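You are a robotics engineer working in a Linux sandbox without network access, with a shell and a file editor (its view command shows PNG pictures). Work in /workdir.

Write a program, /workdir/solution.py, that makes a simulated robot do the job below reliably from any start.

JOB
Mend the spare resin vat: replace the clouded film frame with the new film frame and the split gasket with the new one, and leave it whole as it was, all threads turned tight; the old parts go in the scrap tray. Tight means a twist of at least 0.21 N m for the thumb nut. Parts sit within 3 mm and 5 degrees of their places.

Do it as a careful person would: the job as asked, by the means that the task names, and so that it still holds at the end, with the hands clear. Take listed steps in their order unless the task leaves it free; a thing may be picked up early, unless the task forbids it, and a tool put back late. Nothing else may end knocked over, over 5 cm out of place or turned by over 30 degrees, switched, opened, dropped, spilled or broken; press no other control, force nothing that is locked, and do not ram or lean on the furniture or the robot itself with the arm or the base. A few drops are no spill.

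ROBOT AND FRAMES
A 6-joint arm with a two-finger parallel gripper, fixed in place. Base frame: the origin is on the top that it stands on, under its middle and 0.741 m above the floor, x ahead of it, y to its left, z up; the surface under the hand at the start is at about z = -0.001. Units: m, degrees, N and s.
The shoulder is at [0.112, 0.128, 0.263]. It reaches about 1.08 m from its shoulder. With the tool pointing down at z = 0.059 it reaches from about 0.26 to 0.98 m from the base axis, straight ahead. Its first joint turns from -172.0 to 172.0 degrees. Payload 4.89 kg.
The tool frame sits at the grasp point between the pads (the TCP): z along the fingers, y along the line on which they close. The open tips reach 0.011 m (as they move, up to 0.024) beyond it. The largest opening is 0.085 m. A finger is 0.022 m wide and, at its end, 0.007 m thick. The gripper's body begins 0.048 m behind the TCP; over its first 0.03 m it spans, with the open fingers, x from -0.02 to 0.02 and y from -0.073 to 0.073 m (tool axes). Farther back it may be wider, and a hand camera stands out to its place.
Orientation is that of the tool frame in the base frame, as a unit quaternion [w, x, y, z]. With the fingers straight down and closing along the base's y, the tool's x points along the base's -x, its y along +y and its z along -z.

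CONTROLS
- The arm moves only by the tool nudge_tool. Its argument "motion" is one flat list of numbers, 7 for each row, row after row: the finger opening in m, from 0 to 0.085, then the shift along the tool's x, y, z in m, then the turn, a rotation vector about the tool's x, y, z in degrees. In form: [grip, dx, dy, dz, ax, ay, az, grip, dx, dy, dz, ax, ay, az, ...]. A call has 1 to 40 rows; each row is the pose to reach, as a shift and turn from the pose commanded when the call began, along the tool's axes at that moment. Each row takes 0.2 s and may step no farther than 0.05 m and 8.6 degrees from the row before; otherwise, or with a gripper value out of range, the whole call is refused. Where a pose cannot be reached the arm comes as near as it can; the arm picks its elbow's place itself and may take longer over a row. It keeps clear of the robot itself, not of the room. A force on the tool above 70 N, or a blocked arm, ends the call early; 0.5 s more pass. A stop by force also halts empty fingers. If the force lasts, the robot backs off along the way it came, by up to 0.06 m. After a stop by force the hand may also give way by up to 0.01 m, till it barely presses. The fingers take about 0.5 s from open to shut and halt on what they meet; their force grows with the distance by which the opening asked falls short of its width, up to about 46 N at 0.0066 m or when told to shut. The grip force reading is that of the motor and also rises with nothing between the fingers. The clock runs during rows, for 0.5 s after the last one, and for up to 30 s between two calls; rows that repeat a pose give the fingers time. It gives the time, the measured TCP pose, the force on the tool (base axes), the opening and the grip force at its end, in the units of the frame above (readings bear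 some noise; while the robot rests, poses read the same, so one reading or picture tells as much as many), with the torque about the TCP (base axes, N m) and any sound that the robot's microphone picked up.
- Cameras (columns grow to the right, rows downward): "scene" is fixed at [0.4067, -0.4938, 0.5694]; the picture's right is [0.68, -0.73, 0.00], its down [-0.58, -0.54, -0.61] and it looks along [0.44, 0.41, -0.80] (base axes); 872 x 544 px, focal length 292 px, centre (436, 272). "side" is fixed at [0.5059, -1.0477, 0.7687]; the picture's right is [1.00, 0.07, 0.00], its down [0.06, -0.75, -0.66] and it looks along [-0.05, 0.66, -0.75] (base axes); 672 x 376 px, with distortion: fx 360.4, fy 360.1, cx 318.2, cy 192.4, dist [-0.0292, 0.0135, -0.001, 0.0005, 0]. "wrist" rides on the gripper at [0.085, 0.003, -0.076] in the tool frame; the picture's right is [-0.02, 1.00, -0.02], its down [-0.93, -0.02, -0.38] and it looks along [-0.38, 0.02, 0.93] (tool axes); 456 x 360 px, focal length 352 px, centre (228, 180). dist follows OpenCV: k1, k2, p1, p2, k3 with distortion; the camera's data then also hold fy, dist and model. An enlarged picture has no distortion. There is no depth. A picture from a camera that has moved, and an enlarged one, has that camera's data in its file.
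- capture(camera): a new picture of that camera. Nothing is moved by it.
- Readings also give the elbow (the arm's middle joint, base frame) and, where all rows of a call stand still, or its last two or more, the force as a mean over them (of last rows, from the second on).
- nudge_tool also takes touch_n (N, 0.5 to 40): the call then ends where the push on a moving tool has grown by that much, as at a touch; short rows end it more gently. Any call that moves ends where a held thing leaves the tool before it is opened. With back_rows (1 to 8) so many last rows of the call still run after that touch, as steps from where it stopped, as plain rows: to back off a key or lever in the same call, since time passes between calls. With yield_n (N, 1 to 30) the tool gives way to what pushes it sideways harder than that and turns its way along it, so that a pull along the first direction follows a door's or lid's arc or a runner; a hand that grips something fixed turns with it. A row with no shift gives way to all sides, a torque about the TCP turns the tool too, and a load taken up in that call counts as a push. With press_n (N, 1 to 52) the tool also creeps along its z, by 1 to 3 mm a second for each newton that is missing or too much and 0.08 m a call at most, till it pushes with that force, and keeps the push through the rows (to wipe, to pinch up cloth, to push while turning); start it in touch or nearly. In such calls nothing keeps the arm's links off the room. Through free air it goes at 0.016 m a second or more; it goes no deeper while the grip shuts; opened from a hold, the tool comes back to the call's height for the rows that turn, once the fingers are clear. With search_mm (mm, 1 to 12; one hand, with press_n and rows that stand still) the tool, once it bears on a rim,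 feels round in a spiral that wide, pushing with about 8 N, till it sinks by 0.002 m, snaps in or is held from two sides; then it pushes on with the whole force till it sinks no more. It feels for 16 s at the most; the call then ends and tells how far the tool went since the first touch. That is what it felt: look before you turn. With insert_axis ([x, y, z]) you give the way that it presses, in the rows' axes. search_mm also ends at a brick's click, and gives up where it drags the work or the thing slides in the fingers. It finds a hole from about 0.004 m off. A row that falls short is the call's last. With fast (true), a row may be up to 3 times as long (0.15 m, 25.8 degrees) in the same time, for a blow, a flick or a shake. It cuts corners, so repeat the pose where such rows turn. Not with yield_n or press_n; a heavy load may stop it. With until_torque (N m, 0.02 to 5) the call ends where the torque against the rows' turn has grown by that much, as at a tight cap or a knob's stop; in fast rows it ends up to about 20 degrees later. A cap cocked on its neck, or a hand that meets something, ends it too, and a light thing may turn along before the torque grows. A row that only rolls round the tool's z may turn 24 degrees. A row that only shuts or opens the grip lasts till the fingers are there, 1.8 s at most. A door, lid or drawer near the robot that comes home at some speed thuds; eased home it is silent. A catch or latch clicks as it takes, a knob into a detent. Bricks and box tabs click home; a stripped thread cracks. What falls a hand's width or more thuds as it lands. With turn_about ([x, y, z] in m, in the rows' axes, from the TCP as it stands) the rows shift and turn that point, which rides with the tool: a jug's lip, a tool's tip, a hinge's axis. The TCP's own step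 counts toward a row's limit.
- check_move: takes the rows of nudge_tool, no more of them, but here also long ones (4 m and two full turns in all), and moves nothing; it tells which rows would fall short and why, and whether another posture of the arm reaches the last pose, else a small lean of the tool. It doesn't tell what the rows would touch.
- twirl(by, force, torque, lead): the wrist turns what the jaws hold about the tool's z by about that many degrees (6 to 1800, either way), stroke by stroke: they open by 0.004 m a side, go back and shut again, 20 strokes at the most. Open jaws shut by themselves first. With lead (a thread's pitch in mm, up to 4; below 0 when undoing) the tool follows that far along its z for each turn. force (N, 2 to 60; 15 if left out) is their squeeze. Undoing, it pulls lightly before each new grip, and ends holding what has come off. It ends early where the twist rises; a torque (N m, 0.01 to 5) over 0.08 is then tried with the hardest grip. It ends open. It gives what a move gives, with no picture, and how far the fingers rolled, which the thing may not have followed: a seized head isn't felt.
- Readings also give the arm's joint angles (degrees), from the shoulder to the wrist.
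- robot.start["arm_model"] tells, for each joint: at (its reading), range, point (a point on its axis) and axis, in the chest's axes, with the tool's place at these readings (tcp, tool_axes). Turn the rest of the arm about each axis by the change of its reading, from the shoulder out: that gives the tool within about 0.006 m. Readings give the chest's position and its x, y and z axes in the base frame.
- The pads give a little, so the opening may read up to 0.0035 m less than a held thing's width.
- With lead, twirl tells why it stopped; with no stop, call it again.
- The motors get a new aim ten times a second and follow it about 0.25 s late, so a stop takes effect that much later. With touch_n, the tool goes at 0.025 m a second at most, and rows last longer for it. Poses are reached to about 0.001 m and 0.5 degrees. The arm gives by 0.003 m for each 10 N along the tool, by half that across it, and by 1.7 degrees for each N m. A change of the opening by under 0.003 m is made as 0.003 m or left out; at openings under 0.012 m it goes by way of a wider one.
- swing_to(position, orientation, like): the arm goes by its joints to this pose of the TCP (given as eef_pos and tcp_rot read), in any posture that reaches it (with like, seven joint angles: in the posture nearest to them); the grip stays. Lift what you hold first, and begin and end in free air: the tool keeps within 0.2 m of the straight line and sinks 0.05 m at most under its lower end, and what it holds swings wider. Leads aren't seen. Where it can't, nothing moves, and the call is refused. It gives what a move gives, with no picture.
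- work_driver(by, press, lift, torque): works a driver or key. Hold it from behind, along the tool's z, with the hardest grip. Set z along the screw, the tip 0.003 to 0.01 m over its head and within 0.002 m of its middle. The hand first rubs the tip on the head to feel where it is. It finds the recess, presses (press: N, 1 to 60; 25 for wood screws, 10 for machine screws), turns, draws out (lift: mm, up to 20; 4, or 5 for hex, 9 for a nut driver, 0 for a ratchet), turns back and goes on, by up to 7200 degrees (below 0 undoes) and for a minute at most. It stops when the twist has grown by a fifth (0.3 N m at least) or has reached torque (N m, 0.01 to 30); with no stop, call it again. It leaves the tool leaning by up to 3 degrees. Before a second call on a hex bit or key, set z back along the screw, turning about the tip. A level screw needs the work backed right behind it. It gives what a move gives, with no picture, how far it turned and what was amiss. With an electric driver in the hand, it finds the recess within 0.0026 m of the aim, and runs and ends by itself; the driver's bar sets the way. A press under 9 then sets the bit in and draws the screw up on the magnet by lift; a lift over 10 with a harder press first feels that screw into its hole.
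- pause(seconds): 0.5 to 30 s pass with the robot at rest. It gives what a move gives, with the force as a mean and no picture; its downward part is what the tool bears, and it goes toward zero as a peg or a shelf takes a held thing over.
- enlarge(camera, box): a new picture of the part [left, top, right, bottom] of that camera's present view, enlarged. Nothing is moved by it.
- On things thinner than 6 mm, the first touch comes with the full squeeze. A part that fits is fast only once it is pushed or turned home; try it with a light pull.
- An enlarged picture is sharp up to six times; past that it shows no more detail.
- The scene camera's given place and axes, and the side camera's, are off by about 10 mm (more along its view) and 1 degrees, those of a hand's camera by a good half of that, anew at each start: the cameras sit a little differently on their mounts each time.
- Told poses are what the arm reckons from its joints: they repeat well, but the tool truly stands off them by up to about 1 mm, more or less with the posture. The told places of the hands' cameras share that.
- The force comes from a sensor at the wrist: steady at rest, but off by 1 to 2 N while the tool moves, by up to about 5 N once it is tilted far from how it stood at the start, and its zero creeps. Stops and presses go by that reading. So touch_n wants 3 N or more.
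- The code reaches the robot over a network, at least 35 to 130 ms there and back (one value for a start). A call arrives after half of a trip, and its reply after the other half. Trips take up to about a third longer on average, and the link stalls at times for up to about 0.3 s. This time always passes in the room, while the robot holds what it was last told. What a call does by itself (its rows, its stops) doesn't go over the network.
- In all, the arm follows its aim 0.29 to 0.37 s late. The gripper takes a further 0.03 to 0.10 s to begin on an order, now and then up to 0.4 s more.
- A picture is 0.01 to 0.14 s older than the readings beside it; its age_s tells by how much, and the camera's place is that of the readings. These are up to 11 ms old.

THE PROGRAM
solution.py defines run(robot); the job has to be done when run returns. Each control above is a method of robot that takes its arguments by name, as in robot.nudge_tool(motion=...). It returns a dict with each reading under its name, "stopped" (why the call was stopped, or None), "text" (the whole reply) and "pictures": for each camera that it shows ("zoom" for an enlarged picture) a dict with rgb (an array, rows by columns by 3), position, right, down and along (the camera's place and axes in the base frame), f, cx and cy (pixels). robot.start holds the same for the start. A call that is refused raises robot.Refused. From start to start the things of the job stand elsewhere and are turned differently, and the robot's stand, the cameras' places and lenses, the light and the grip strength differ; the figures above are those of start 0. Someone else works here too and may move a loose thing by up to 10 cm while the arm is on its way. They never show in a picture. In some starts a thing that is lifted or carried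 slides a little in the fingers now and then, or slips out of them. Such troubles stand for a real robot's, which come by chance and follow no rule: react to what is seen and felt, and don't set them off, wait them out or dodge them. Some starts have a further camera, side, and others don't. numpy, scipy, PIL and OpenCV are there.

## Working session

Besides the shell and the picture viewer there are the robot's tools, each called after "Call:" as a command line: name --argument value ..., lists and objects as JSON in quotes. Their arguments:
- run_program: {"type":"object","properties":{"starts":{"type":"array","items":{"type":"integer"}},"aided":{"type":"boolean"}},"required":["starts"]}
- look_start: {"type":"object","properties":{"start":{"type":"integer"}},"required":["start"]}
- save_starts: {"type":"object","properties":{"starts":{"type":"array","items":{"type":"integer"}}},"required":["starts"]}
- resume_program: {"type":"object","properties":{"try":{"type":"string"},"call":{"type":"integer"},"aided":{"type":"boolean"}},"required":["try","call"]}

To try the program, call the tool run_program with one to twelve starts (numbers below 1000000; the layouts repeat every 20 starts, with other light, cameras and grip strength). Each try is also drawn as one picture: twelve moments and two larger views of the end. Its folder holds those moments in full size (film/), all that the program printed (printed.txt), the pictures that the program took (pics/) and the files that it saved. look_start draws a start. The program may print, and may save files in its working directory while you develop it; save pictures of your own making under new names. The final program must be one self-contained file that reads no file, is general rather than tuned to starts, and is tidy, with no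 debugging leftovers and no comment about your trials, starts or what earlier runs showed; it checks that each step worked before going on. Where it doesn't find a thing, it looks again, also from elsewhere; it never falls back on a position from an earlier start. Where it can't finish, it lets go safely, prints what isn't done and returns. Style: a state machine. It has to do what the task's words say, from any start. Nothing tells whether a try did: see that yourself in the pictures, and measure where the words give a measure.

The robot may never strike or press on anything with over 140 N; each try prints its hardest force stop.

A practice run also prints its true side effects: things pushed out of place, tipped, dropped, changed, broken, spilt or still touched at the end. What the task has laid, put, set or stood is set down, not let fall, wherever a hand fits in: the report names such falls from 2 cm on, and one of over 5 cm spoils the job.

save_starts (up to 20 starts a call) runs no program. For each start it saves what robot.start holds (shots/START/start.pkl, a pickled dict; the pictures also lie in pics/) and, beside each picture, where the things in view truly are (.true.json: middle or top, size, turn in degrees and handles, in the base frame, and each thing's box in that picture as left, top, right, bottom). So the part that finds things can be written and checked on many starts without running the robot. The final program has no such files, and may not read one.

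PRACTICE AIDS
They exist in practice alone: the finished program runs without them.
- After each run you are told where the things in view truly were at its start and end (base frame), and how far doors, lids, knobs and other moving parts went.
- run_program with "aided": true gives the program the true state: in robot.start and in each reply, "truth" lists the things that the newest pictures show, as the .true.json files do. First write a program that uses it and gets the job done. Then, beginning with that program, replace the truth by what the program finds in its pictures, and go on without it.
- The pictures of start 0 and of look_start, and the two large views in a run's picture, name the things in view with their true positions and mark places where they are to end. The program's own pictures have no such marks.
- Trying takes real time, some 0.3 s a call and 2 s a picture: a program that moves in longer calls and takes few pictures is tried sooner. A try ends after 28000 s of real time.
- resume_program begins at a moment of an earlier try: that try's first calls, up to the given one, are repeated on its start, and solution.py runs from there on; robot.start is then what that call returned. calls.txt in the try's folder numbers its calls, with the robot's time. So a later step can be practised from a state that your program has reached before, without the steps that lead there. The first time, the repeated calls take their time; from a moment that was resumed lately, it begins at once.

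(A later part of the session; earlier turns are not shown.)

Call:
run_program --starts '[10,3,13,11,2,6,9,17]' --aided true

```text
start 10: the program ran to its end; ended at 834 s after 543 calls; force stops 0; side effects: none; picture: runs/027_start10/film.png
truly, at the start (base frame, m): vat carrier middle [0.589, 0.155, 0.028], turned 39.0 degrees; new film frame middle [0.348, 0.106, 0.008], turned 25.0 degrees; new gasket middle [0.285, 0.242, 0.008], turned 25.0 degrees; vat body middle [0.589, 0.155, 0.03], turned 39.0 degrees; dust cover middle [0.589, 0.155, 0.054], turned 39.0 degrees; thumb nut middle [0.52, 0.099, 0.056], turned 39.0 degrees; thumb nut middle [0.659, 0.211, 0.056], turned -10.0 degrees; clouded film frame middle [0.589, 0.155, 0.019], turned 39.0 degrees; split gasket middle [0.589, 0.155, 0.022], turned 39.0 degrees; scrap tray top [0.841, 0.317, 0.002], turned 11.0 degrees
truly, at the end (base frame, m): vat carrier middle [0.587, 0.154, 0.028], turned 38.0 degrees; new film frame middle [0.587, 0.155, 0.019], turned 37.0 degrees; new gasket middle [0.586, 0.154, 0.022], turned 37.0 degrees; vat body middle [0.587, 0.154, 0.03], turned 38.0 degrees; dust cover middle [0.454, 0.365, 0.011], turned 39.0 degrees; thumb nut middle [0.693, 0.09, 0.007], turned -154.0 degrees; thumb nut middle [0.518, 0.244, 0.007], turned -129.0 degrees; clouded film frame middle [0.854, 0.257, 0.012], turned -169.0 degrees; split gasket middle [0.829, 0.377, 0.012], turned 11.0 degrees; scrap tray top [0.841, 0.317, 0.002], turned 11.0 degrees; leaflet middle [0.52, 0.593, 0.135], turned 15.0 degrees; scrap tray middle [0.841, 0.317, 0.012], turned 11.0 degrees
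Stopped: the thumb nut does not take the thread. Not done: tighten the first nut, tighten the second nut, put the vat back, fit the cover.
['419:the thumb nut does not take the thread', '449:the thumb nut does not take the thread', '477:the thumb nut does not take the thread', '505:the thumb nut does not take the thread', '535:the thumb nut does not take the thread']

start 3: the program ran to its end; ended at 830 s after 540 calls; force stops 0; side effects: none; picture: runs/027_start3/film.png
truly, at the start (base frame, m): vat carrier middle [0.518, 0.028, 0.03], turned 10.0 degrees; new film frame middle [0.372, 0.051, 0.009], turned 3.0 degrees; new gasket middle [0.363, 0.201, 0.009], turned 3.0 degrees; vat body middle [0.518, 0.028, 0.032], turned 10.0 degrees; dust cover middle [0.518, 0.028, 0.056], turned 10.0 degrees; thumb nut middle [0.428, 0.013, 0.06], turned 167.0 degrees; thumb nut middle [0.608, 0.044, 0.059], turned -29.0 degrees; clouded film frame middle [0.518, 0.028, 0.02], turned 10.0 degrees; split gasket middle [0.518, 0.028, 0.023], turned 10.0 degrees; scrap tray top [0.879, 0.179, 0.002], turned 4.0 degrees; leaflet middle [0.431, 0.396, 0.138], turned -2.0 degrees
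truly, at the end (base frame, m): vat carrier middle [0.607, 0.033, 0.029], turned 7.0 degrees; new film frame middle [0.607, 0.033, 0.019], turned 6.0 degrees; new gasket middle [0.607, 0.033, 0.022], turned 6.0 degrees; vat body middle [0.598, 0.163, 0.014], turned 8.0 degrees; dust cover middle [0.753, 0.423, 0.011], turned 50.0 degrees; thumb nut middle [0.447, -0.047, 0.007], turned 114.0 degrees; thumb nut middle [0.507, 0.243, 0.007], turned -175.0 degrees; clouded film frame middle [0.885, 0.117, 0.012], turned 4.0 degrees; split gasket middle [0.873, 0.243, 0.012], turned 4.0 degrees; scrap tray top [0.88, 0.179, 0.002], turned 4.0 degrees
Stopped: the new frame is not to be seen. Not done: fit the new gasket, fit the body, tighten the first nut, tighten the second nut, put the vat back, fit the cover.
['87:the arm cannot get there', '134:stopped in row 6: the held thing left the tool; th', '308:something is in the way of the thumb nut', '450:the new gasket is not in its seat', '472:the new frame is not to be seen', '494:the new frame is not to be seen', '516:the new frame is not to be seen', '538:the new frame is not to be seen']

start 13: the program ran to its end; ended at 789 s after 539 calls; force stops 0; side effects: none; picture: runs/027_start13/film.png
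truly, at the start (base frame, m): vat carrier middle [0.16, -0.665, 0.029], turned 119.0 degrees; new film frame middle [0.239, -0.873, 0.009], turned 99.0 degrees; new gasket middle [0.091, -0.895, 0.009], turned 99.0 degrees; vat body middle [0.16, -0.665, 0.031], turned 119.0 degrees; dust cover middle [0.16, -0.665, 0.054], turned 119.0 degrees; thumb nut middle [0.204, -0.742, 0.057], turned 108.0 degrees; thumb nut middle [0.117, -0.587, 0.057], turned 155.0 degrees; clouded film frame middle [0.16, -0.665, 0.02], turned 119.0 degrees; split gasket middle [0.16, -0.665, 0.022], turned 119.0 degrees; scrap tray top [0.182, -0.282, 0.003], turned 99.0 degrees; scrap tray middle [0.182, -0.282, 0.014], turned 99.0 degrees; leaflet middle [-0.127, -0.573, 0.133], turned 98.0 degrees
truly, at the end (base frame, m): vat carrier middle [0.16, -0.664, 0.029], turned 120.0 degrees; new film frame middle [0.16, -0.665, 0.02], turned 119.0 degrees; new gasket middle [0.16, -0.664, 0.022], turned 120.0 degrees; vat body middle [0.159, -0.665, 0.031], turned 120.0 degrees; dust cover middle [0.34, -0.765, 0.012], turned 99.0 degrees; thumb nut middle [0.345, -0.454, 0.008], turned -60.0 degrees; thumb nut middle [0.061, -0.72, 0.008], turned -150.0 degrees; clouded film frame middle [0.242, -0.273, 0.013], turned -81.0 degrees; split gasket middle [0.121, -0.291, 0.013], turned 99.0 degrees; scrap tray top [0.182, -0.282, 0.003], turned 99.0 degrees; leaflet middle [-0.127, -0.573, 0.133], turned 98.0 degrees
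Stopped: the thumb nut does not take the thread. Not done: tighten the first nut, tighten the second nut, put the vat back, fit the cover.
['411:the thumb nut does not take the thread', '441:the thumb nut does not take the thread', '471:the thumb nut does not take the thread', '501:the thumb nut does not take the thread', '531:the thumb nut does not take the thread']

start 11: the program ran to its end; ended at 1312 s after 926 calls; force stops 0; side effects: none; picture: runs/027_start11/film.png
truly, at the start (base frame, m): vat carrier middle [0.324, 0.08, 0.039], turned -28.0 degrees; new film frame middle [0.312, 0.129, 0.01], turned 10.0 degrees; new gasket middle [0.287, 0.276, 0.01], turned 9.0 degrees; vat body middle [0.324, 0.08, 0.043], turned -27.0 degrees; dust cover middle [0.325, 0.081, 0.067], turned -28.0 degrees; thumb nut middle [0.242, 0.125, 0.066], turned 35.0 degrees; thumb nut middle [0.404, 0.039, 0.072], turned -28.0 degrees; clouded film frame middle [0.324, 0.079, 0.031], turned -27.0 degrees; split gasket middle [0.324, 0.079, 0.034], turned -27.0 degrees; scrap tray top [0.817, 0.278, 0.003], turned -5.0 degrees; scrap tray middle [0.817, 0.278, 0.014], turned -5.0 degrees; leaflet middle [0.43, 0.535, 0.141], turned 10.0 degrees
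truly, at the end (base frame, m): vat carrier middle [0.551, 0.117, 0.03], turned -30.0 degrees; new film frame middle [0.552, 0.117, 0.021], turned -30.0 degrees; new gasket middle [0.551, 0.117, 0.024], turned -30.0 degrees; vat body middle [0.552, 0.117, 0.032], turned -30.0 degrees; dust cover middle [0.061, 0.379, 0.012], turned -48.0 degrees; thumb nut middle [0.471, 0.162, 0.059], turned 0.0 degrees; thumb nut middle [0.616, 0.215, 0.008], turned -52.0 degrees; clouded film frame middle [0.823, 0.342, 0.014], turned 175.0 degrees; split gasket middle [0.812, 0.216, 0.014], turned -5.0 degrees; scrap tray top [0.817, 0.278, 0.003], turned -5.0 degrees; scrap tray middle [0.817, 0.278, 0.014], turned -5.0 degrees; leaflet middle [0.43, 0.535, 0.141], turned 10.0 degrees
Stopped: the thumb nut does not take the thread. Not done: tighten the second nut, put the vat back, fit the cover.
['70:the blue thing is not to be seen', '143:the blue thing is not to be seen', '216:the blue thing is not to be seen', '532:stopped in row 7: the held thing left the tool; th', '671:the thumb nut does not take the thread', '701:the thumb nut does not take the thread', '800:the thumb nut does not take the thread', '830:the thumb nut does not take the thread', '860:the thumb nut does not take the thread', '890:the thumb nut does not take the thread', '918:the thumb nut does not take the thread']

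start 2: the program ran to its end; ended at 858 s after 663 calls; force stops 0; side effects: none; picture: runs/027_start2/film.png
truly, at the start (base frame, m): vat carrier middle [0.287, 0.6, 0.025], turned -99.0 degrees; new film frame middle [0.339, 0.765, 0.004], turned -111.0 degrees; new gasket middle [0.479, 0.71, 0.004], turned -111.0 degrees; vat body middle [0.287, 0.6, 0.027], turned -99.0 degrees; dust cover middle [0.287, 0.599, 0.051], turned -99.0 degrees; thumb nut middle [0.301, 0.686, 0.054], turned -99.0 degrees; thumb nut middle [0.273, 0.512, 0.052], turned 57.0 degrees; clouded film frame middle [0.287, 0.6, 0.016], turned -99.0 degrees; split gasket middle [0.287, 0.6, 0.019], turned -99.0 degrees; scrap tray top [0.051, 0.353, -0.002], turned -139.0 degrees; leaflet middle [0.44, 0.318, 0.118], turned -123.0 degrees; scrap tray middle [0.051, 0.353, 0.01], turned -139.0 degrees
truly, at the end (base frame, m): vat carrier middle [0.264, 0.543, 0.024], turned -99.0 degrees; new film frame middle [0.263, 0.544, 0.015], turned -100.0 degrees; new gasket middle [0.264, 0.544, 0.017], turned -99.0 degrees; vat body middle [0.263, 0.543, 0.026], turned -99.0 degrees; dust cover middle [0.638, 0.696, 0.007], turned -9.0 degrees; thumb nut middle [0.153, 0.551, 0.003], turned -61.0 degrees; thumb nut middle [0.226, 0.79, 0.003], turned -86.0 degrees; clouded film frame middle [0.116, 0.371, 0.011], turned 132.0 degrees; split gasket middle [0.012, 0.394, 0.008], turned -138.0 degrees; scrap tray top [0.051, 0.353, -0.002], turned -139.0 degrees; scrap tray middle [0.051, 0.353, 0.01], turned -139.0 degrees; leaflet middle [0.44, 0.318, 0.118], turned -123.0 degrees
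Stopped: the thumb nut does not take the thread. Not done: tighten the first nut, tighten the second nut, put the vat back, fit the cover.
['378:the arm fell short', '539:the thumb nut does not take the thread', '569:the thumb nut does not take the thread', '597:the thumb nut does not take the thread', '625:the thumb nut does not take the thread', '655:the thumb nut does not take the thread']

start 6: the program ran to its end; ended at 701 s after 478 calls; force stops 0; side effects: none; picture: runs/027_start6/film.png
truly, at the start (base frame, m): vat carrier middle [0.633, 0.363, 0.023], turned -137.0 degrees; new film frame middle [0.853, 0.51, 0.003], turned -170.0 degrees; new gasket middle [0.878, 0.362, 0.003], turned -170.0 degrees; vat body middle [0.633, 0.363, 0.025], turned -137.0 degrees; dust cover middle [0.633, 0.363, 0.048], turned -137.0 degrees; thumb nut middle [0.698, 0.424, 0.05], turned -137.0 degrees; thumb nut middle [0.569, 0.301, 0.05], turned -5.0 degrees; clouded film frame middle [0.633, 0.363, 0.013], turned -137.0 degrees; split gasket middle [0.633, 0.363, 0.016], turned -137.0 degrees; scrap tray top [0.252, 0.314, -0.004], turned 177.0 degrees; scrap tray middle [0.252, 0.314, 0.007], turned 177.0 degrees; leaflet middle [0.682, 0.086, 0.123], turned -152.0 degrees
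truly, at the end (base frame, m): vat carrier middle [0.633, 0.36, 0.023], turned -141.0 degrees; new film frame middle [0.634, 0.36, 0.013], turned -141.0 degrees; new gasket middle [0.634, 0.36, 0.016], turned -142.0 degrees; vat body middle [0.543, 0.457, 0.009], turned -137.0 degrees; dust cover middle [0.493, 0.218, 0.005], turned -137.0 degrees; thumb nut middle [0.688, 0.542, 0.002], turned 31.0 degrees; thumb nut middle [0.452, 0.512, 0.002], turned -177.0 degrees; clouded film frame middle [0.255, 0.369, 0.007], turned 177.0 degrees; split gasket middle [0.248, 0.246, 0.007], turned -3.0 degrees; scrap tray top [0.252, 0.314, -0.004], turned 177.0 degrees; leaflet middle [0.682, 0.086, 0.123], turned -152.0 degrees
Stopped: the new frame is not to be seen. Not done: fit the new gasket, fit the body, tighten the first nut, tighten the second nut, put the vat back, fit the cover.
['388:the new gasket is not in its seat', '410:the new frame is not to be seen', '432:the new frame is not to be seen', '454:the new frame is not to be seen', '476:the new frame is not to be seen']

start 9: the program ran to its end; ended at 773 s after 541 calls; force stops 0; side effects: none; picture: runs/027_start9/film.png
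truly, at the start (base frame, m): vat carrier middle [0.768, 0.007, 0.023], turned 154.0 degrees; new film frame middle [0.884, -0.065, 0.003], turned 162.0 degrees; new gasket middle [0.856, -0.204, 0.003], turned 172.0 degrees; vat body middle [0.768, 0.007, 0.025], turned 154.0 degrees; dust cover middle [0.767, 0.007, 0.048], turned 154.0 degrees; thumb nut middle [0.845, -0.031, 0.05], turned -60.0 degrees; thumb nut middle [0.689, 0.045, 0.05], turned 75.0 degrees; clouded film frame middle [0.768, 0.007, 0.014], turned 154.0 degrees; split gasket middle [0.768, 0.007, 0.017], turned 154.0 degrees; scrap tray top [0.397, -0.065, -0.004], turned -98.0 degrees; scrap tray middle [0.397, -0.065, 0.007], turned -98.0 degrees; leaflet middle [0.489, -0.38, 0.128], turned -164.0 degrees
truly, at the end (base frame, m): vat carrier middle [0.684, 0.04, 0.022], turned 155.0 degrees; new film frame middle [0.685, 0.039, 0.013], turned 155.0 degrees; new gasket middle [0.685, 0.04, 0.016], turned 155.0 degrees; vat body middle [0.685, 0.04, 0.024], turned 155.0 degrees; dust cover middle [0.892, 0.077, 0.005], turned 154.0 degrees; thumb nut middle [0.782, 0.107, 0.001], turned 132.0 degrees; thumb nut middle [0.633, -0.059, 0.001], turned 103.0 degrees; clouded film frame middle [0.454, -0.083, 0.006], turned -98.0 degrees; split gasket middle [0.335, -0.068, 0.006], turned 82.0 degrees; scrap tray top [0.397, -0.065, -0.004], turned -98.0 degrees; scrap tray middle [0.397, -0.065, 0.007], turned -98.0 degrees; leaflet middle [0.489, -0.38, 0.128], turned -164.0 degrees
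Stopped: the thumb nut does not take the thread. Not done: tighten the first nut, tighten the second nut, put the vat back, fit the cover.
['419:the thumb nut does not take the thread', '447:the thumb nut does not take the thread', '475:the thumb nut does not take the thread', '505:the thumb nut does not take the thread', '533:the thumb nut does not take the thread']

start 17: the program ran to its end; ended at 815 s after 529 calls; force stops 0; side effects: none; picture: runs/027_start17/film.png
truly, at the start (base frame, m): vat carrier middle [0.621, 0.143, 0.022], turned -159.0 degrees; new film frame middle [0.894, 0.155, 0.002], turned -173.0 degrees; new gasket middle [0.914, 0.007, 0.002], turned -173.0 degrees; vat body middle [0.621, 0.143, 0.025], turned -159.0 degrees; dust cover middle [0.621, 0.143, 0.049], turned -159.0 degrees; thumb nut middle [0.707, 0.176, 0.053], turned 116.0 degrees; thumb nut middle [0.534, 0.11, 0.053], turned 126.0 degrees; clouded film frame middle [0.621, 0.143, 0.013], turned -159.0 degrees; split gasket middle [0.621, 0.143, 0.016], turned -159.0 degrees; scrap tray top [0.299, 0.159, -0.005], turned 169.0 degrees; leaflet middle [0.45, -0.172, 0.12], turned 167.0 degrees; scrap tray middle [0.299, 0.159, 0.006], turned 169.0 degrees
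truly, at the end (base frame, m): vat carrier middle [0.621, 0.143, 0.022], turned -160.0 degrees; new film frame middle [0.622, 0.143, 0.013], turned -160.0 degrees; new gasket middle [0.622, 0.143, 0.016], turned -159.0 degrees; vat body middle [0.622, 0.143, 0.025], turned -160.0 degrees; dust cover middle [0.556, 0.263, 0.004], turned -159.0 degrees; thumb nut middle [0.661, 0.034, 0.0], turned 178.0 degrees; thumb nut middle [0.681, 0.288, 0.0], turned -19.0 degrees; clouded film frame middle [0.311, 0.223, 0.006], turned 169.0 degrees; split gasket middle [0.287, 0.098, 0.006], turned 169.0 degrees; scrap tray top [0.299, 0.159, -0.005], turned 169.0 degrees; leaflet middle [0.45, -0.172, 0.12], turned 167.0 degrees; scrap tray middle [0.299, 0.159, 0.006], turned 169.0 degrees
Stopped: the thumb nut does not take the thread. Not done: tighten the first nut, tighten the second nut, put the vat back, fit the cover.
['337:stopped in row 8: the held thing left the tool; th', '409:the thumb nut does not take the thread', '437:the thumb nut does not take the thread', '465:the thumb nut does not take the thread', '493:the thumb nut does not take the thread', '521:the thumb nut does not take the thread']
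```

```bash
cd /workdir && ./lg 027_start10 408 420 | grep -v -E "spot|fit "; echo; ./lg 027_start11 724 778 | grep -v -E "spot|fit " | cut -c1-150
```

```text
[408 635s] . n 2 [0.6349, 0.3945, 0.0568] j6 118.5 F [-0.3, 0.3, 1.1] T [-0.06, -0.02, 0.02] w 0.0382 
[409 637s] . n 6 {'touch_n': 6} [0.6348, 0.3946, 0.0267] j6 118.5 F [-0.2, -0.2, 0.8] T [0.0, -0.02, 0.0] w 0.0382 
[410 638s] . n 1 [0.6347, 0.3946, 0.0266] j6 118.0 F [-0.16, -0.09, 1.01] T [-0.02, 0.01, 0.01] w 0.0259 
[411 642s] . n 17 {'touch_n': 7} [0.635, 0.3948, 0.107] j6 118.0 F [-0.2, 0.3, 0.1] T [-0.05, -0.01, -0.01] w 0.0259 
[413 644s] . n 8 [0.6566, 0.2078, 0.1078] j6 59.8 F [0.0, 0.6, 0.7] T [-0.1, 0.03, 0.0] w 0.0259 
[414 647s] . n 11 {'touch_n': 4} [0.657, 0.2079, 0.0874] j6 59.8 F [-0.1, 0.0, 1.5] T [-0.03, -0.02, 0.02] w 0.0259 TOUCH r10
[414 647s] lowered thumb nut 4.3
[415 651s] . n 3 {'press_n': 4, 'search_mm': 5} [0.6568, 0.2095, 0.0819] j6 59.8 F [-0.46, 0.17, 4.01] T [0.0, -0.09, 0.01] w 0.0256 stopped in row 3: it sank and bears again, or is held from two sides; the too
[416 652s] . n 3 {'touch_n': 4} [0.6568, 0.2095, 0.0819] j6 59.8 F [-0.1, 0.0, 1.6] T [0.01, -0.05, 0.02] w 0.0256 TOUCH r3
[416 652s] lowered thumb nut -1.2
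[417 653s] . p 0 {'seconds': 0.5} [0.6568, 0.2095, 0.0819] j6 59.8 F [-0.26, -0.22, 1.11] T [0.05, -0.09, 0.02] w 0.0256 
[418 654s] . n 1 [0.6571, 0.2095, 0.0842] j6 59.8 F [-0.4, 0.0, 0.5] T [-0.02, -0.04, -0.01] w 0.0256 
[419 655s] . p 0 {'seconds': 0.5} [0.6569, 0.2094, 0.0838] j6 59.8 F [-0.33, -0.15, 0.44] T [0.03, -0.04, 0.0] w 0.0256 
[419 655s] SETBACK screw_on the thumb nut does not take the thread
[419 655s] RECOVER
[420 657s] . n 5 {'touch_n': 7} [0.6565, 0.2095, 0.1071] j6 59.8 F [-0.4, 0.2, 0.4] T [-0.02, -0.05, -0.01] w 0.0256 

[725 955s] . n 6 [0.4757, 0.1611, 0.1112] j6 32.5 F [0.1, -1.8, -1.2] T [0.26, 0.04, 0.0] w 0.026 
[726 957s] . n 11 {'touch_n': 4} [0.4757, 0.1612, 0.0911] j6 32.5 F [-0.7, -1.4, 0.7] T [0.17, -0.07, 0.01] w 0.026 TOUCH r9
[726 957s] lowered thumb nut 4.6
[727 963s] . n 3 {'press_n': 4, 'search_mm': 5} [0.4756, 0.161, 0.0861] j6 32.6 F [0.02, -1.29, 4.19] T [0.16, 0.18, 0.04] w 0.0248 stopped in row 3: 
[728 964s] . n 3 {'touch_n': 4} [0.4755, 0.161, 0.0861] j6 32.6 F [1.1, -0.8, 1.4] T [0.11, 0.16, 0.05] w 0.0248 TOUCH r3
[728 964s] lowered thumb nut -0.4
[729 965s] . p 0 {'seconds': 0.5} [0.4755, 0.161, 0.0861] j6 32.6 F [1.3, -0.88, 0.72] T [0.12, 0.15, 0.04] w 0.0248 
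[730 966s] . n 1 [0.4755, 0.161, 0.0861] j6 32.6 F [2.1, -0.5, -5.1] T [0.09, 0.13, 0.04] w 0.0248 
[731 967s] . p 0 {'seconds': 0.5} [0.4755, 0.161, 0.0861] j6 32.6 F [1.85, -0.87, -5.85] T [0.1, 0.12, 0.04] w 0.0248 
[732 968s] . n 1 [0.4756, 0.161, 0.0861] j6 32.6 F [0.7, -1.0, -0.1] T [0.13, 0.21, 0.03] w 0.0248 
[732 968s] swing [-168. 168.]
[733 969s] . n 1 [0.4756, 0.161, 0.0861] j6 32.6 F [1.01, -0.87, 0.31] T [0.09, 0.16, 0.0] w 0.0369 
[734 971s] . n 9 [0.4756, 0.1611, 0.0858] j6 -168.0 F [-0.5, -1.9, 0.5] T [0.27, -0.08, 0.0] w 0.0369 
[735 972s] . n 1 [0.4755, 0.1611, 0.0859] j6 -168.0 F [-0.54, -1.8, 1.08] T [0.19, -0.09, 0.0] w 0.0267 
[736 976s] . n 15 {'until_torque': 0.15} [0.4753, 0.1609, 0.0849] j6 167.9 F [-0.1, -1.8, -0.3] T [0.23, -0.01, 0.03] w 0.0267 
[737 977s] . n 1 [0.4753, 0.1609, 0.0849] j6 168.0 F [-0.19, -1.73, -0.44] T [0.24, -0.05, 0.01] w 0.0363 
[738 981s] . n 15 [0.4752, 0.1611, 0.0848] j6 -167.9 F [0.2, -1.1, -0.6] T [0.16, 0.03, 0.0] w 0.0363 
[739 982s] . n 1 [0.4753, 0.1609, 0.0849] j6 -167.9 F [0.0, -2.9, -0.1] T [0.2, 0.04, 0.01] w 0.0248 
[740 986s] . n 15 {'until_torque': 0.15} [0.4754, 0.1611, 0.084] j6 167.9 F [0.1, -1.2, -0.9] T [0.15, 0.03, 0.03] w 0.0248 
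[741 987s] . n 1 [0.4754, 0.1611, 0.0839] j6 167.9 F [0.1, -1.09, -0.92] T [0.18, 0.05, -0.01] w 0.0369 
[742 990s] . n 15 [0.476, 0.161, 0.0839] j6 -168.1 F [0.0, -1.3, -1.0] T [0.18, 0.0, 0.02] w 0.0369 
[743 992s] . n 1 [0.476, 0.161, 0.084] j6 -168.1 F [-0.2, -0.7, 0.3] T [0.1, -0.02, 0.02] w 0.0267 
[744 996s] . n 15 {'until_torque': 0.15} [0.4759, 0.1611, 0.0832] j6 168.4 F [-0.7, -1.1, 0.1] T [0.11, -0.17, 0.02] w 0.0267 
[745 997s] . n 1 [0.4759, 0.1611, 0.0832] j6 168.4 F [-0.24, -1.45, 0.11] T [0.26, -0.01, 0.01] w 0.0363 
[746 1000s] . n 15 [0.4757, 0.1608, 0.0835] j6 -168.3 F [-0.6, -1.6, -0.3] T [0.24, -0.09, 0.0] w 0.0369 
[747 1001s] . n 1 [0.4755, 0.1608, 0.0836] j6 -168.3 F [-1.1, -2.0, 0.4] T [0.29, -0.06, 0.01] w 0.0248 
[748 1006s] . n 15 {'until_torque': 0.15} [0.4754, 0.1609, 0.0827] j6 168.3 F [0.6, -1.9, 0.2] T [0.25, 0.07, 0.03] w 0.0248 
[749 1007s] . n 1 [0.4753, 0.1608, 0.0822] j6 168.4 F [0.4, -1.73, 0.29] T [0.3, 0.06, 0.0] w 0.0369 
[750 1010s] . n 15 [0.4752, 0.161, 0.0819] j6 -168.3 F [-0.4, -0.9, 0.7] T [0.12, -0.04, 0.0] w 0.0369 
[751 1011s] . n 1 [0.4751, 0.1606, 0.082] j6 -168.4 F [0.1, -1.4, 0.1] T [0.16, 0.0, -0.02] w 0.0267 
[752 1016s] . n 15 {'until_torque': 0.15} [0.4751, 0.161, 0.0815] j6 168.3 F [0.2, -1.3, 0.3] T [0.18, 0.01, 0.04] w 0.0267 
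[753 1017s] . n 1 [0.4751, 0.161, 0.0814] j6 168.3 F [-0.09, -1.4, 0.34] T [0.18, 0.02, 0.0] w 0.0369 
[754 1021s] . n 15 [0.4755, 0.1608, 0.0817] j6 -168.4 F [-0.2, -1.7, -0.3] T [0.24, -0.03, 0.0] w 0.0369 
[755 1022s] . n 1 [0.4754, 0.1608, 0.0818] j6 -168.5 F [-1.2, -2.3, 0.2] T [0.29, -0.03, 0.01] w 0.0248 
[756 1026s] . n 15 {'until_torque': 0.15} [0.4753, 0.1609, 0.0807] j6 168.2 F [0.0, -1.6, -0.4] T [0.21, 0.03, 0.02] w 0.0248 
[757 1027s] . n 1 [0.4753, 0.1609, 0.0807] j6 168.3 F [0.11, -1.19, -0.52] T [0.17, 0.0, 0.0] w 0.0369 
[758 1031s] . n 15 [0.4754, 0.161, 0.0803] j6 -168.1 F [0.5, -1.5, -1.0] T [0.22, 0.06, 0.0] w 0.0369 
[759 1032s] . n 1 [0.4754, 0.1608, 0.0804] j6 -168.1 F [0.5, -2.4, 0.1] T [0.14, 0.07, 0.01] w 0.0267 
[760 1036s] . n 15 {'until_torque': 0.15} [0.4751, 0.1607, 0.0795] j6 168.1 F [-0.5, -1.7, -0.2] T [0.17, -0.04, 0.03] w 0.0267 
[761 1037s] . n 1 [0.4751, 0.1607, 0.0794] j6 168.1 F [-0.21, -1.2, 0.11] T [0.15, -0.04, -0.01] w 0.0369 
[762 1041s] . n 15 [0.4756, 0.1605, 0.0792] j6 -168.1 F [-1.3, -1.5, 0.5] T [0.22, -0.2, 0.0] w 0.0369 
[763 1042s] . n 1 [0.4757, 0.1606, 0.0802] j6 -168.1 F [-1.8, -2.1, 0.7] T [0.25, -0.11, 0.0] w 0.0248 
[764 1044s] . n 15 {'until_torque': 0.15} [0.4745, 0.1604, 0.0799] j6 -3.2 F [0.0, -1.7, 0.0] T [0.52, -0.07, -0.16] w 0.0248 stopped in row 9: the to
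[765 1046s] . n 1 [0.4744, 0.1604, 0.0799] j6 -4.2 F [-0.04, -1.34, 0.26] T [0.13, 0.0, -0.01] w 0.0369 
[766 1048s] . n 7 [0.4747, 0.1605, 0.0798] j6 -168.0 F [0.1, -2.8, -0.2] T [0.4, 0.01, -0.01] w 0.0369 
[767 1049s] . n 1 [0.4747, 0.1605, 0.0798] j6 -167.9 F [-2.8, -6.4, 0.6] T [0.62, -0.08, 0.0] w 0.0267 
[768 1050s] . p 0 {'seconds': 0.5} [0.4747, 0.1606, 0.0798] j6 -167.9 F [-2.08, -5.74, 0.75] T [0.59, -0.13, 0.09] w 0.0267 
[769 1051s] . n 2 [0.4748, 0.1606, 0.0798] j6 -158.8 F [-2.5, -4.7, -0.8] T [0.23, -0.05, 0.36] w 0.0267 
[770 1053s] . n 3 [0.4749, 0.1607, 0.0798] j6 -148.2 F [-3.0, -6.1, 1.7] T [0.28, 0.06, 0.39] w 0.0267 
[771 1054s] . n 3 [0.4755, 0.1602, 0.0795] j6 -137.8 F [0.4, -2.9, -0.1] T [0.19, 0.11, 0.28] w 0.0267 
[772 1055s] . n 2 [0.4751, 0.1606, 0.0794] j6 -127.4 F [-1.6, -5.0, 0.5] T [0.22, 0.01, 0.08] w 0.026 
[773 1056s] . n 2 [0.4748, 0.1609, 0.0796] j6 -118.7 F [-1.4, -1.0, -0.3] T [0.07, -0.22, 0.4] w 0.0248 
[774 1057s] . n 3 [0.4748, 0.1609, 0.0795] j6 -108.4 F [0.0, -2.3, 1.0] T [0.27, 0.3, 0.58] w 0.0251 
[775 1058s] . n 1 [0.4748, 0.1609, 0.0795] j6 -107.3 F [0.25, -1.85, -0.22] T [0.24, 0.02, -0.02] w 0.036 
[776 1060s] . n 2 [0.4754, 0.161, 0.1114] j6 -107.3 F [-0.2, -1.8, -0.4] T [0.25, -0.03, -0.01] w 0.036 
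[776 1060s] STATE tighten the second nut
[778 1063s] . n 9 [0.5552, 0.1021, 0.2362] j6 -64.9 F [-0.5, -1.5, -0.5] T [0.23, -0.07, -0.03] w 0.0853 
```

```bash
cd /workdir && for r in runs/027*; do echo $r $(grep lowered $r/log.txt | awk '{print substr($4,1,1) substr($5,1,2) ":" $6}'); done; ./lg 027_start6 350 388 | grep -v -E "spot|fit "|cut -c1-260
```

```text
runs/027_start10 dco:0.0 tnu:-0.5 tnu:0.1 vbo:-0.3 sga:0.1 cfr:0.4 nfr:0.0 nga:29.7 nga:0.0 vbo:24.2 vbo:-0.1 tnu:4.3 tnu:-1.2 tnu:-0.6 tnu:3.8 tnu:-0.5 tnu:0.2 tnu:-0.5 tnu:0.2 tnu:-0.4 tnu:0.2 tnu:3.9 tnu:-0.6 tnu:-0.0
runs/027_start11 dco:-0.6 tnu:-2.6 tnu:-1.8 vbo:-0.4 sga:0.7 cfr:11.8 nfr:1.2 nga:1.0 vbo:0.4 tnu:0.1 tnu:0.5 tnu:4.7 tnu:-0.1 tnu:0.2 tnu:4.6 tnu:-0.4 tnu:5.0 tnu:0.4 tnu:0.7 tnu:3.5 tnu:-0.2 tnu:-2.4 tnu:5.1 tnu:-0.1 tnu:0.2 tnu:4.9 tnu:-0.1 tnu:0.1 tnu:-0.2 tnu:-3.8
runs/027_start13 dco:0.1 tnu:-0.7 tnu:-1.6 vbo:-0.5 sga:0.3 cfr:0.1 nfr:0.4 nga:46.1 nga:0.2 vbo:0.8 tnu:4.5 tnu:-0.8 tnu:-0.2 tnu:4.6 tnu:-0.7 tnu:-0.1 tnu:4.9 tnu:-0.2 tnu:0.5 tnu:4.7 tnu:-0.4 tnu:0.2 tnu:4.4 tnu:-0.8 tnu:-0.0
runs/027_start17 dco:-0.2 tnu:-3.2 tnu:-2.4 vbo:0.2 sga:11.5 cfr:4.1 nfr:33.5 nfr:-0.8 nga:12.3 nga:1.5 vbo:0.1 tnu:4.0 tnu:-1.0 tnu:-0.4 tnu:-0.3 tnu:0.5 tnu:-0.8 tnu:-0.2 tnu:-0.5 tnu:0.0 tnu:-0.3 tnu:0.2
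runs/027_start2 dco:-1.0 tnu:0.2 tnu:-0.0 vbo:-0.1 sga:1.2 cfr:3.6 nfr:0.1 nga:46.5 nga:28.1 nga:0.4 vbo:0.3 tnu:3.6 tnu:-1.9 tnu:-0.0 tnu:3.7 tnu:-2.1 tnu:-0.2 tnu:-2.0 tnu:-0.1 tnu:-1.8 tnu:-0.2 tnu:3.7 tnu:-2.0 tnu:-0.2
runs/027_start3 dco:-0.6 dco:0.4 tnu:-2.0 tnu:17.0 tnu:-1.7 tnu:0.2 vbo:-0.7 sga:10.1 cfr:0.2 nfr:0.4 nga:31.5 nga:0.5
runs/027_start6 dco:-0.1 tnu:1.3 tnu:0.3 vbo:-0.3 sga:0.2 cfr:0.0 nfr:0.9 nga:29.9 nga:0.2
runs/027_start9 dco:-0.6 tnu:-0.6 tnu:-0.1 vbo:0.1 sga:0.7 cfr:0.4 nfr:0.2 nga:0.4 vbo:0.2 tnu:-0.7 tnu:0.7 tnu:-1.9 tnu:-0.1 tnu:-1.0 tnu:0.4 tnu:4.2 tnu:-1.2 tnu:0.5 tnu:-1.5 tnu:-0.2
[351 506s] . n 5 [0.8571, 0.4549, 0.1049] j6 11.7 F [0.2, 0.5, 0.1] T [-0.06, 0.05, -0.02] w 0.0183 
[352 507s] . n 2 [0.8572, 0.4552, 0.0548] j6 11.7 F [0.6, -0.2, 0.5] T [0.0, 0.11, 0.02] w 0.0183 
[353 510s] . n 7 {'touch_n': 6} [0.858, 0.4547, 0.0237] j6 11.7 F [0.2, 0.2, -0.1] T [-0.04, 0.03, 0.01] w 0.0183 
[354 511s] . n 1 [0.858, 0.4546, 0.0242] j6 12.1 F [0.32, 0.04, -0.23] T [0.04, 0.09, 0.03] w 0.0048 
[355 515s] . n 16 {'touch_n': 7} [0.8575, 0.4546, 0.1039] j6 12.1 F [0.6, 0.5, -2.2] T [-0.11, 0.06, -0.03] w 0.0048 
[357 517s] . n 8 [0.6664, 0.3184, 0.1031] j6 -28.1 F [0.5, 0.7, -1.1] T [-0.14, 0.06, -0.01] w 0.0048 
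[358 522s] . n 22 {'touch_n': 4} [0.667, 0.3185, 0.0377] j6 -28.0 F [0.2, -0.3, -0.8] T [-0.02, 0.0, -0.01] w 0.0048 
[359 524s] . n 4 {'touch_n': 4} [0.6673, 0.3186, 0.0344] j6 -28.1 F [0.2, 0.4, -0.1] T [-0.07, 0.0, 0.0] w 0.0048 TOUCH r4
[359 524s] lowered new frame 0.9
[360 525s] . n 1 [0.6673, 0.3188, 0.0344] j6 -28.0 F [0.14, 0.15, -0.08] T [-0.06, -0.02, 0.0] w 0.016 
[361 526s] . n 3 [0.6679, 0.319, 0.101] j6 -28.0 F [0.2, 0.3, -0.7] T [-0.04, 0.02, -0.03] w 0.016 
[363 531s] . n 15 [0.6396, 0.3413, 0.1894] j6 -114.3 F [-0.2, 0.0, -0.6] T [0.0, -0.01, -0.02] w 0.0848 
[364 531s] found new frame (632.0,363.3,1.8 y43.0 t0.0) ERR [ 0. 1.3 -0.7] yaw -0.0 truetilt 0
[366 532s] . n 3 [0.6385, 0.3417, 0.189] j6 -114.2 F [0.0, 0.1, -0.6] T [-0.02, 0.03, -0.01] w 0.0848 
[367 532s] found new frame (631.7,363.3,1.8 y43.0 t0.0) ERR [-0.3 1.3 -0.7] yaw -0.0 truetilt 0
[369 535s] . n 9 [0.8726, 0.341, 0.1799] j6 -86.1 F [-0.3, -0.1, -0.1] T [-0.01, -0.04, 0.0] w 0.0848 
[370 535s] found new gasket (878.0,362.7,-8.2 y9.9 t0.0) ERR [ 0. 0.7 -0.7] yaw -0.1 truetilt 0
[372 535s] plan new gasket grip (-39.0,-56.0,30.0 y180.0 t0.0) goal (632.9,362.8,4.8 y43.1 t0.0) strain [np.float64(3.98), 0.0]
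[374 540s] . n 15 [0.8492, 0.3005, 0.1023] j6 1.9 F [-0.4, 0.5, 0.0] T [-0.06, -0.03, 0.0] w 0.0183 
[375 541s] . n 2 [0.8494, 0.3005, 0.0518] j6 1.8 F [-0.2, 0.6, 0.2] T [-0.08, -0.01, -0.01] w 0.0183 
[376 544s] . n 7 {'touch_n': 6} [0.8492, 0.3004, 0.0218] j6 1.8 F [0.1, 0.1, -0.2] T [-0.01, 0.03, 0.01] w 0.0183 
[377 545s] . n 1 [0.8492, 0.3004, 0.0217] j6 1.8 F [0.29, -0.05, 0.26] T [-0.06, 0.11, 0.01] w 0.0048 
[378 549s] . n 16 {'touch_n': 7} [0.8492, 0.3009, 0.1015] j6 1.8 F [-0.4, 0.1, -1.1] T [-0.05, -0.03, -0.03] w 0.0048 
[380 551s] . n 8 [0.643, 0.296, 0.1016] j6 -27.7 F [0.4, 0.1, -0.4] T [-0.04, 0.07, -0.01] w 0.0048 
[381 555s] . n 22 {'touch_n': 4} [0.6425, 0.296, 0.0647] j6 -27.6 F [-0.3, -0.1, -0.6] T [-0.02, -0.03, -0.01] w 0.0048 TOUCH r14
[381 555s] lowered new gasket 29.9
[382 576s] . n 3 {'press_n': 4, 'search_mm': 5} [0.6384, 0.2919, 0.035] j6 -23.3 F [-0.15, -0.27, 2.32] T [-0.03, 0.14, 0.23] w 0.0048 the tool went since the first touch: [-0.0043, -0.0038, -0.0002]
[383 577s] . n 4 {'touch_n': 4} [0.6381, 0.292, 0.035] j6 -23.2 F [-0.8, -0.6, 0.7] T [0.04, -0.04, 0.21] w 0.0048 TOUCH r1
[383 577s] lowered new gasket 0.2
[384 578s] . n 1 [0.638, 0.292, 0.035] j6 -22.7 F [-0.21, -0.12, -0.01] T [0.07, 0.05, -0.02] w 0.016 
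[385 580s] . n 3 [0.6385, 0.2924, 0.1016] j6 -22.7 F [0.1, 0.2, -0.7] T [-0.02, 0.04, -0.02] w 0.016 
[387 584s] . n 15 [0.6389, 0.3418, 0.1921] j6 -113.6 F [-0.2, -0.2, -0.3] T [0.03, -0.02, -0.02] w 0.0853 
[388 584s] found new gasket (633.2,360.4,4.8 y38.4 t0.0) ERR [-0.8 0.4 -0.7] yaw 0.4 truetilt 0
[388 584s] SETBACK put_on the new gasket is not in its seat
[388 584s] RECOVER
```

```bash
cd /workdir && W=330 ./lg 027_start3 76 92 "short|plan|SETB|found"; W=250 ./lg 027_start3 120 160 "plan|SETB|found|left"; ./lg 027_start3 230 330 "plan|SETB|found|lowered";./lg 027_start3 307 308; echo; W=400 ./lg 027_start2 372 380 |grep -v -E "spot|fit"; ./lg 027_start11 1 300 "spot blue"
```

```text
[76 83s] plan dust cover grip (0.0,0.0,37.3 y0.0 t0.0) goal (747.9,408.7,-2.6 y9.7 t0.0) strain [np.float64(0.34), np.float64(4.93)]
[84 100s] short row 17 (row 17: joint 5 at its end (1 is at the shoulder); short by 0.008 m and 200.0 degrees; another posture of the arm reaches the last pose)
[85 100s] short row 18, 19 (row 18: joint 3 at its end (1 is at the shoulder); short by 0.018 m and 259.0 degrees; another posture of the arm reaches the last pose)
[86 100s] short row 19, 20 (row 19: joint 5 at its end (1 is at the shoulder); short by 0.029 m and 192.0 degrees; another posture of the arm reaches the last pose)
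[87 100s] short row 20, 21, 22 (row 20: joint 5 at its end (1 is at the shoulder); short by 0.028 m and 192.0 degrees; another posture of the arm reaches the last pose)
[87 100s] SETBACK take_off the arm cannot get there
[89 102s] short row 17, 18 (row 17: the arm would meet the robot's body; short by 0.008 m and 182.0 degrees; another posture of the arm reaches the last pose)
[90 102s] short row 17, 18, 19 (row 17: the arm would meet the robot's body; short by 0.012 m and 177.0 degrees; another posture of the arm reaches the last pose)
[91 102s] short row 19 (row 19: the arm would meet the robot's body; short by 0.03 m and 184.0 degrees; another posture of the arm reaches the last pose)
[92 102s] short row 19 (row 19: the arm would meet the robot's body; short by 0.029 m and 183.0 degrees; another posture of the arm reaches the last pose)
[126 172s] found vat body (518.1,28.9,14.1 y9.7 t0.7) ERR [ 0.3 0.8 -1. ] yaw -0.3 truetilt 0
[128 172s] plan vat body grip (-45.9,42.3,32.7 y180.0 t0.0) goal (607.9,33.7,13.7 y9.7 t0.0) strain [0.0, 0.0]
[134 183s] . n 6 [0.4788, 0.0574, 0.0814] j6 -22.3 F [-0.6, -0.3, -0.9] T [0.04, -0.07, -0.06] w 0.0 stopped in row 6: the held thing left the tool; the commanded pose is 
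[134 183s] SETBACK free_vat stopped in row 6: the held thing left the tool; the commanded pose is now the measured one
[139 190s] found vat body (517.1,26.3,14.1 y10.6 t0.7) ERR [ 0.2 0.2 -1. ] yaw -0.4 truetilt 0
[141 190s] plan vat body grip (-45.9,42.3,32.7 y180.0 t0.0) goal (607.9,33.7,13.7 y9.7 t0.0) strain [0.0, 0.0]
[154 214s] found vat body (607.3,33.2,13.7 y9.2 t0.0) ERR [ 0.3 0.2 -0.4] yaw 0.2 truetilt 0
[157 217s] found new frame (372.2,50.9,-2.6 y3.5 t0.0) ERR [ 0.2 -0.1 -0.9] yaw 0.5 truetilt 0
[235 336s] found vat body (607.5,32.0,13.7 y8.9 t0.0) ERR [ 0.5 -0. -0.4] yaw -0.1 truetilt 0
[238 338s] found thumb nut (518.1,19.3,47.4 y8.9 t0.0) ERR [ 0.1 1.3 -1.4] yaw 23.9 truetilt 0
[240 338s] plan thumb nut grip (-0.0,0.0,29.6 y90.0 t0.0) goal (447.9,-46.3,-2.6 y8.9 t0.0) strain [0.0, 0.0]
[303 447s] plan thumb nut grip (-0.0,0.0,29.6 y90.0 t0.0) goal (762.9,-16.3,-2.6 y-116.6 t0.0) strain [np.float64(0.9), np.float64(0.79)]
[308 459s] lowered thumb nut 17.0
[308 459s] SETBACK take_off something is in the way of the thumb nut
[310 462s] plan thumb nut grip (-0.0,0.0,29.6 y90.0 t0.0) goal (447.9,-46.3,-2.6 y3.5 t0.0) strain [np.float64(0.79), 0.0]
[315 479s] lowered thumb nut -1.7
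[323 487s] found thumb nut (447.7,-48.1,-2.6 y3.5 t0.0) ERR [-0.3 -0.1 -0.4] yaw 70.5 truetilt 0
[325 487s] plan thumb nut grip (0.0,0.0,29.6 y0.0 t0.0) goal (447.9,-46.3,-2.6 y3.5 t0.0) strain [0.0, 0.0]
[307 458s] . n 22 {'touch_n': 4} [0.7632, -0.0161, 0.044] j6 -165.8 F [-1.0, -0.3, 1.1] T [0.1, -0.12, 0.01] w 0.0248 
[308 459s] . n 8 {'touch_n': 4} [0.7633, -0.0162, 0.044] j6 -165.8 F [-0.1, -0.4, 0.3] T [0.02, -0.06, -0.01] w 0.0248 TOUCH r2
[308 459s] lowered thumb nut 17.0
[308 459s] SETBACK take_off something is in the way of the thumb nut
[308 459s] RECOVER

[372 470s] short row 1, 2 (row 1: the arm would meet the robot's body; short by 0.026 m and 4.0 degrees; no clear posture reaches the last pose from here; it does with the tool 
[373 470s] short row 1, 2 (row 1: the arm would meet the robot's body; short by 0.026 m and 4.0 degrees; no clear posture reaches the last pose from here; it does with the tool 
[374 470s] short row 1, 2 (row 1: the arm would meet the robot's body; short by 0.026 m and 4.0 degrees; no clear posture reaches the last pose from here; it does with the tool 
[375 470s] short row 1, 2 (row 1: the arm would meet the robot's body; short by 0.037 m and 4.0 degrees; no clear posture reaches the last pose from here; it does with the tool 
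[377 476s] . n 22 [0.0498, 0.4089, 0.3679] j6 8.4 F [-0.1, -1.2, 0.1] T [0.15, 0.01, 0.0] w 0.085 
[378 479s] . n 16 [0.006, 0.4095, 0.3684] j6 119.4 F [-0.3, -0.5, 0.2] T [0.07, -0.03, 0.01] w 0.085 out of reach, approached as far as the arm can: row 15 (row 15: the arm would meet the robot's body; short by 0.003 m and 8.0 degrees)
[378 479s] SETBACK scrap the arm fell short
[378 479s] RECOVER
[379 480s] . n 1 [0.006, 0.4095, 0.3685] j6 119.3 F [-0.26, -0.38, 0.22] T [0.07, -0.04, 0.01] w 0.085 
[380 481s] . n 1 [0.006, 0.4095, 0.3685] j6 119.3 F [-0.21, -0.4, 0.2] T [0.04, -0.02, 0.01] w 0.085 
[380 481s] STATE scrap the clouded frame
[68 68s] spot blue [(0.4, '(313.4,130.4,10.3 y8.0 t0.0)'), (0.23, '(473.4,174.4,10.3 y20.0 t0.0)')]
[69 68s] spot blue [(0.22, '(388.0,988.0,10.3 y76.0 t0.0)'), (0.22, '(364.0,900.0,10.3 y76.0 t0.0)')]
[70 68s] spot blue [(0.33, '(300.0,136.0,10.3 y8.0 t0.0)'), (0.27, '(-240.0,92.0,10.3 y72.0 t0.0)')]
[141 142s] spot blue [(0.4, '(313.2,130.4,9.7 y8.0 t0.0)'), (0.23, '(473.2,174.4,9.7 y20.0 t0.0)')]
[142 142s] spot blue [(0.22, '(388.0,988.0,9.7 y76.0 t0.0)'), (0.22, '(364.0,900.0,9.7 y76.0 t0.0)')]
[143 142s] spot blue [(0.33, '(300.0,136.0,9.7 y12.0 t0.0)'), (0.27, '(-260.0,256.0,9.7 y120.0 t0.0)')]
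[214 217s] spot blue [(0.39, '(313.3,130.6,11.0 y8.0 t0.0)'), (0.23, '(473.3,174.6,11.0 y20.0 t0.0)')]
[215 217s] spot blue [(0.22, '(388.0,984.0,11.0 y76.0 t0.0)'), (0.21, '(364.0,896.0,11.0 y76.0 t0.0)')]
[216 217s] spot blue [(0.33, '(300.0,136.0,11.0 y8.0 t0.0)'), (0.27, '(-240.0,92.0,11.0 y72.0 t0.0)')]
[287 291s] spot blue [(0.4, '(313.3,130.6,9.6 y8.0 t0.0)'), (0.23, '(473.3,174.6,9.6 y20.0 t0.0)')]
```

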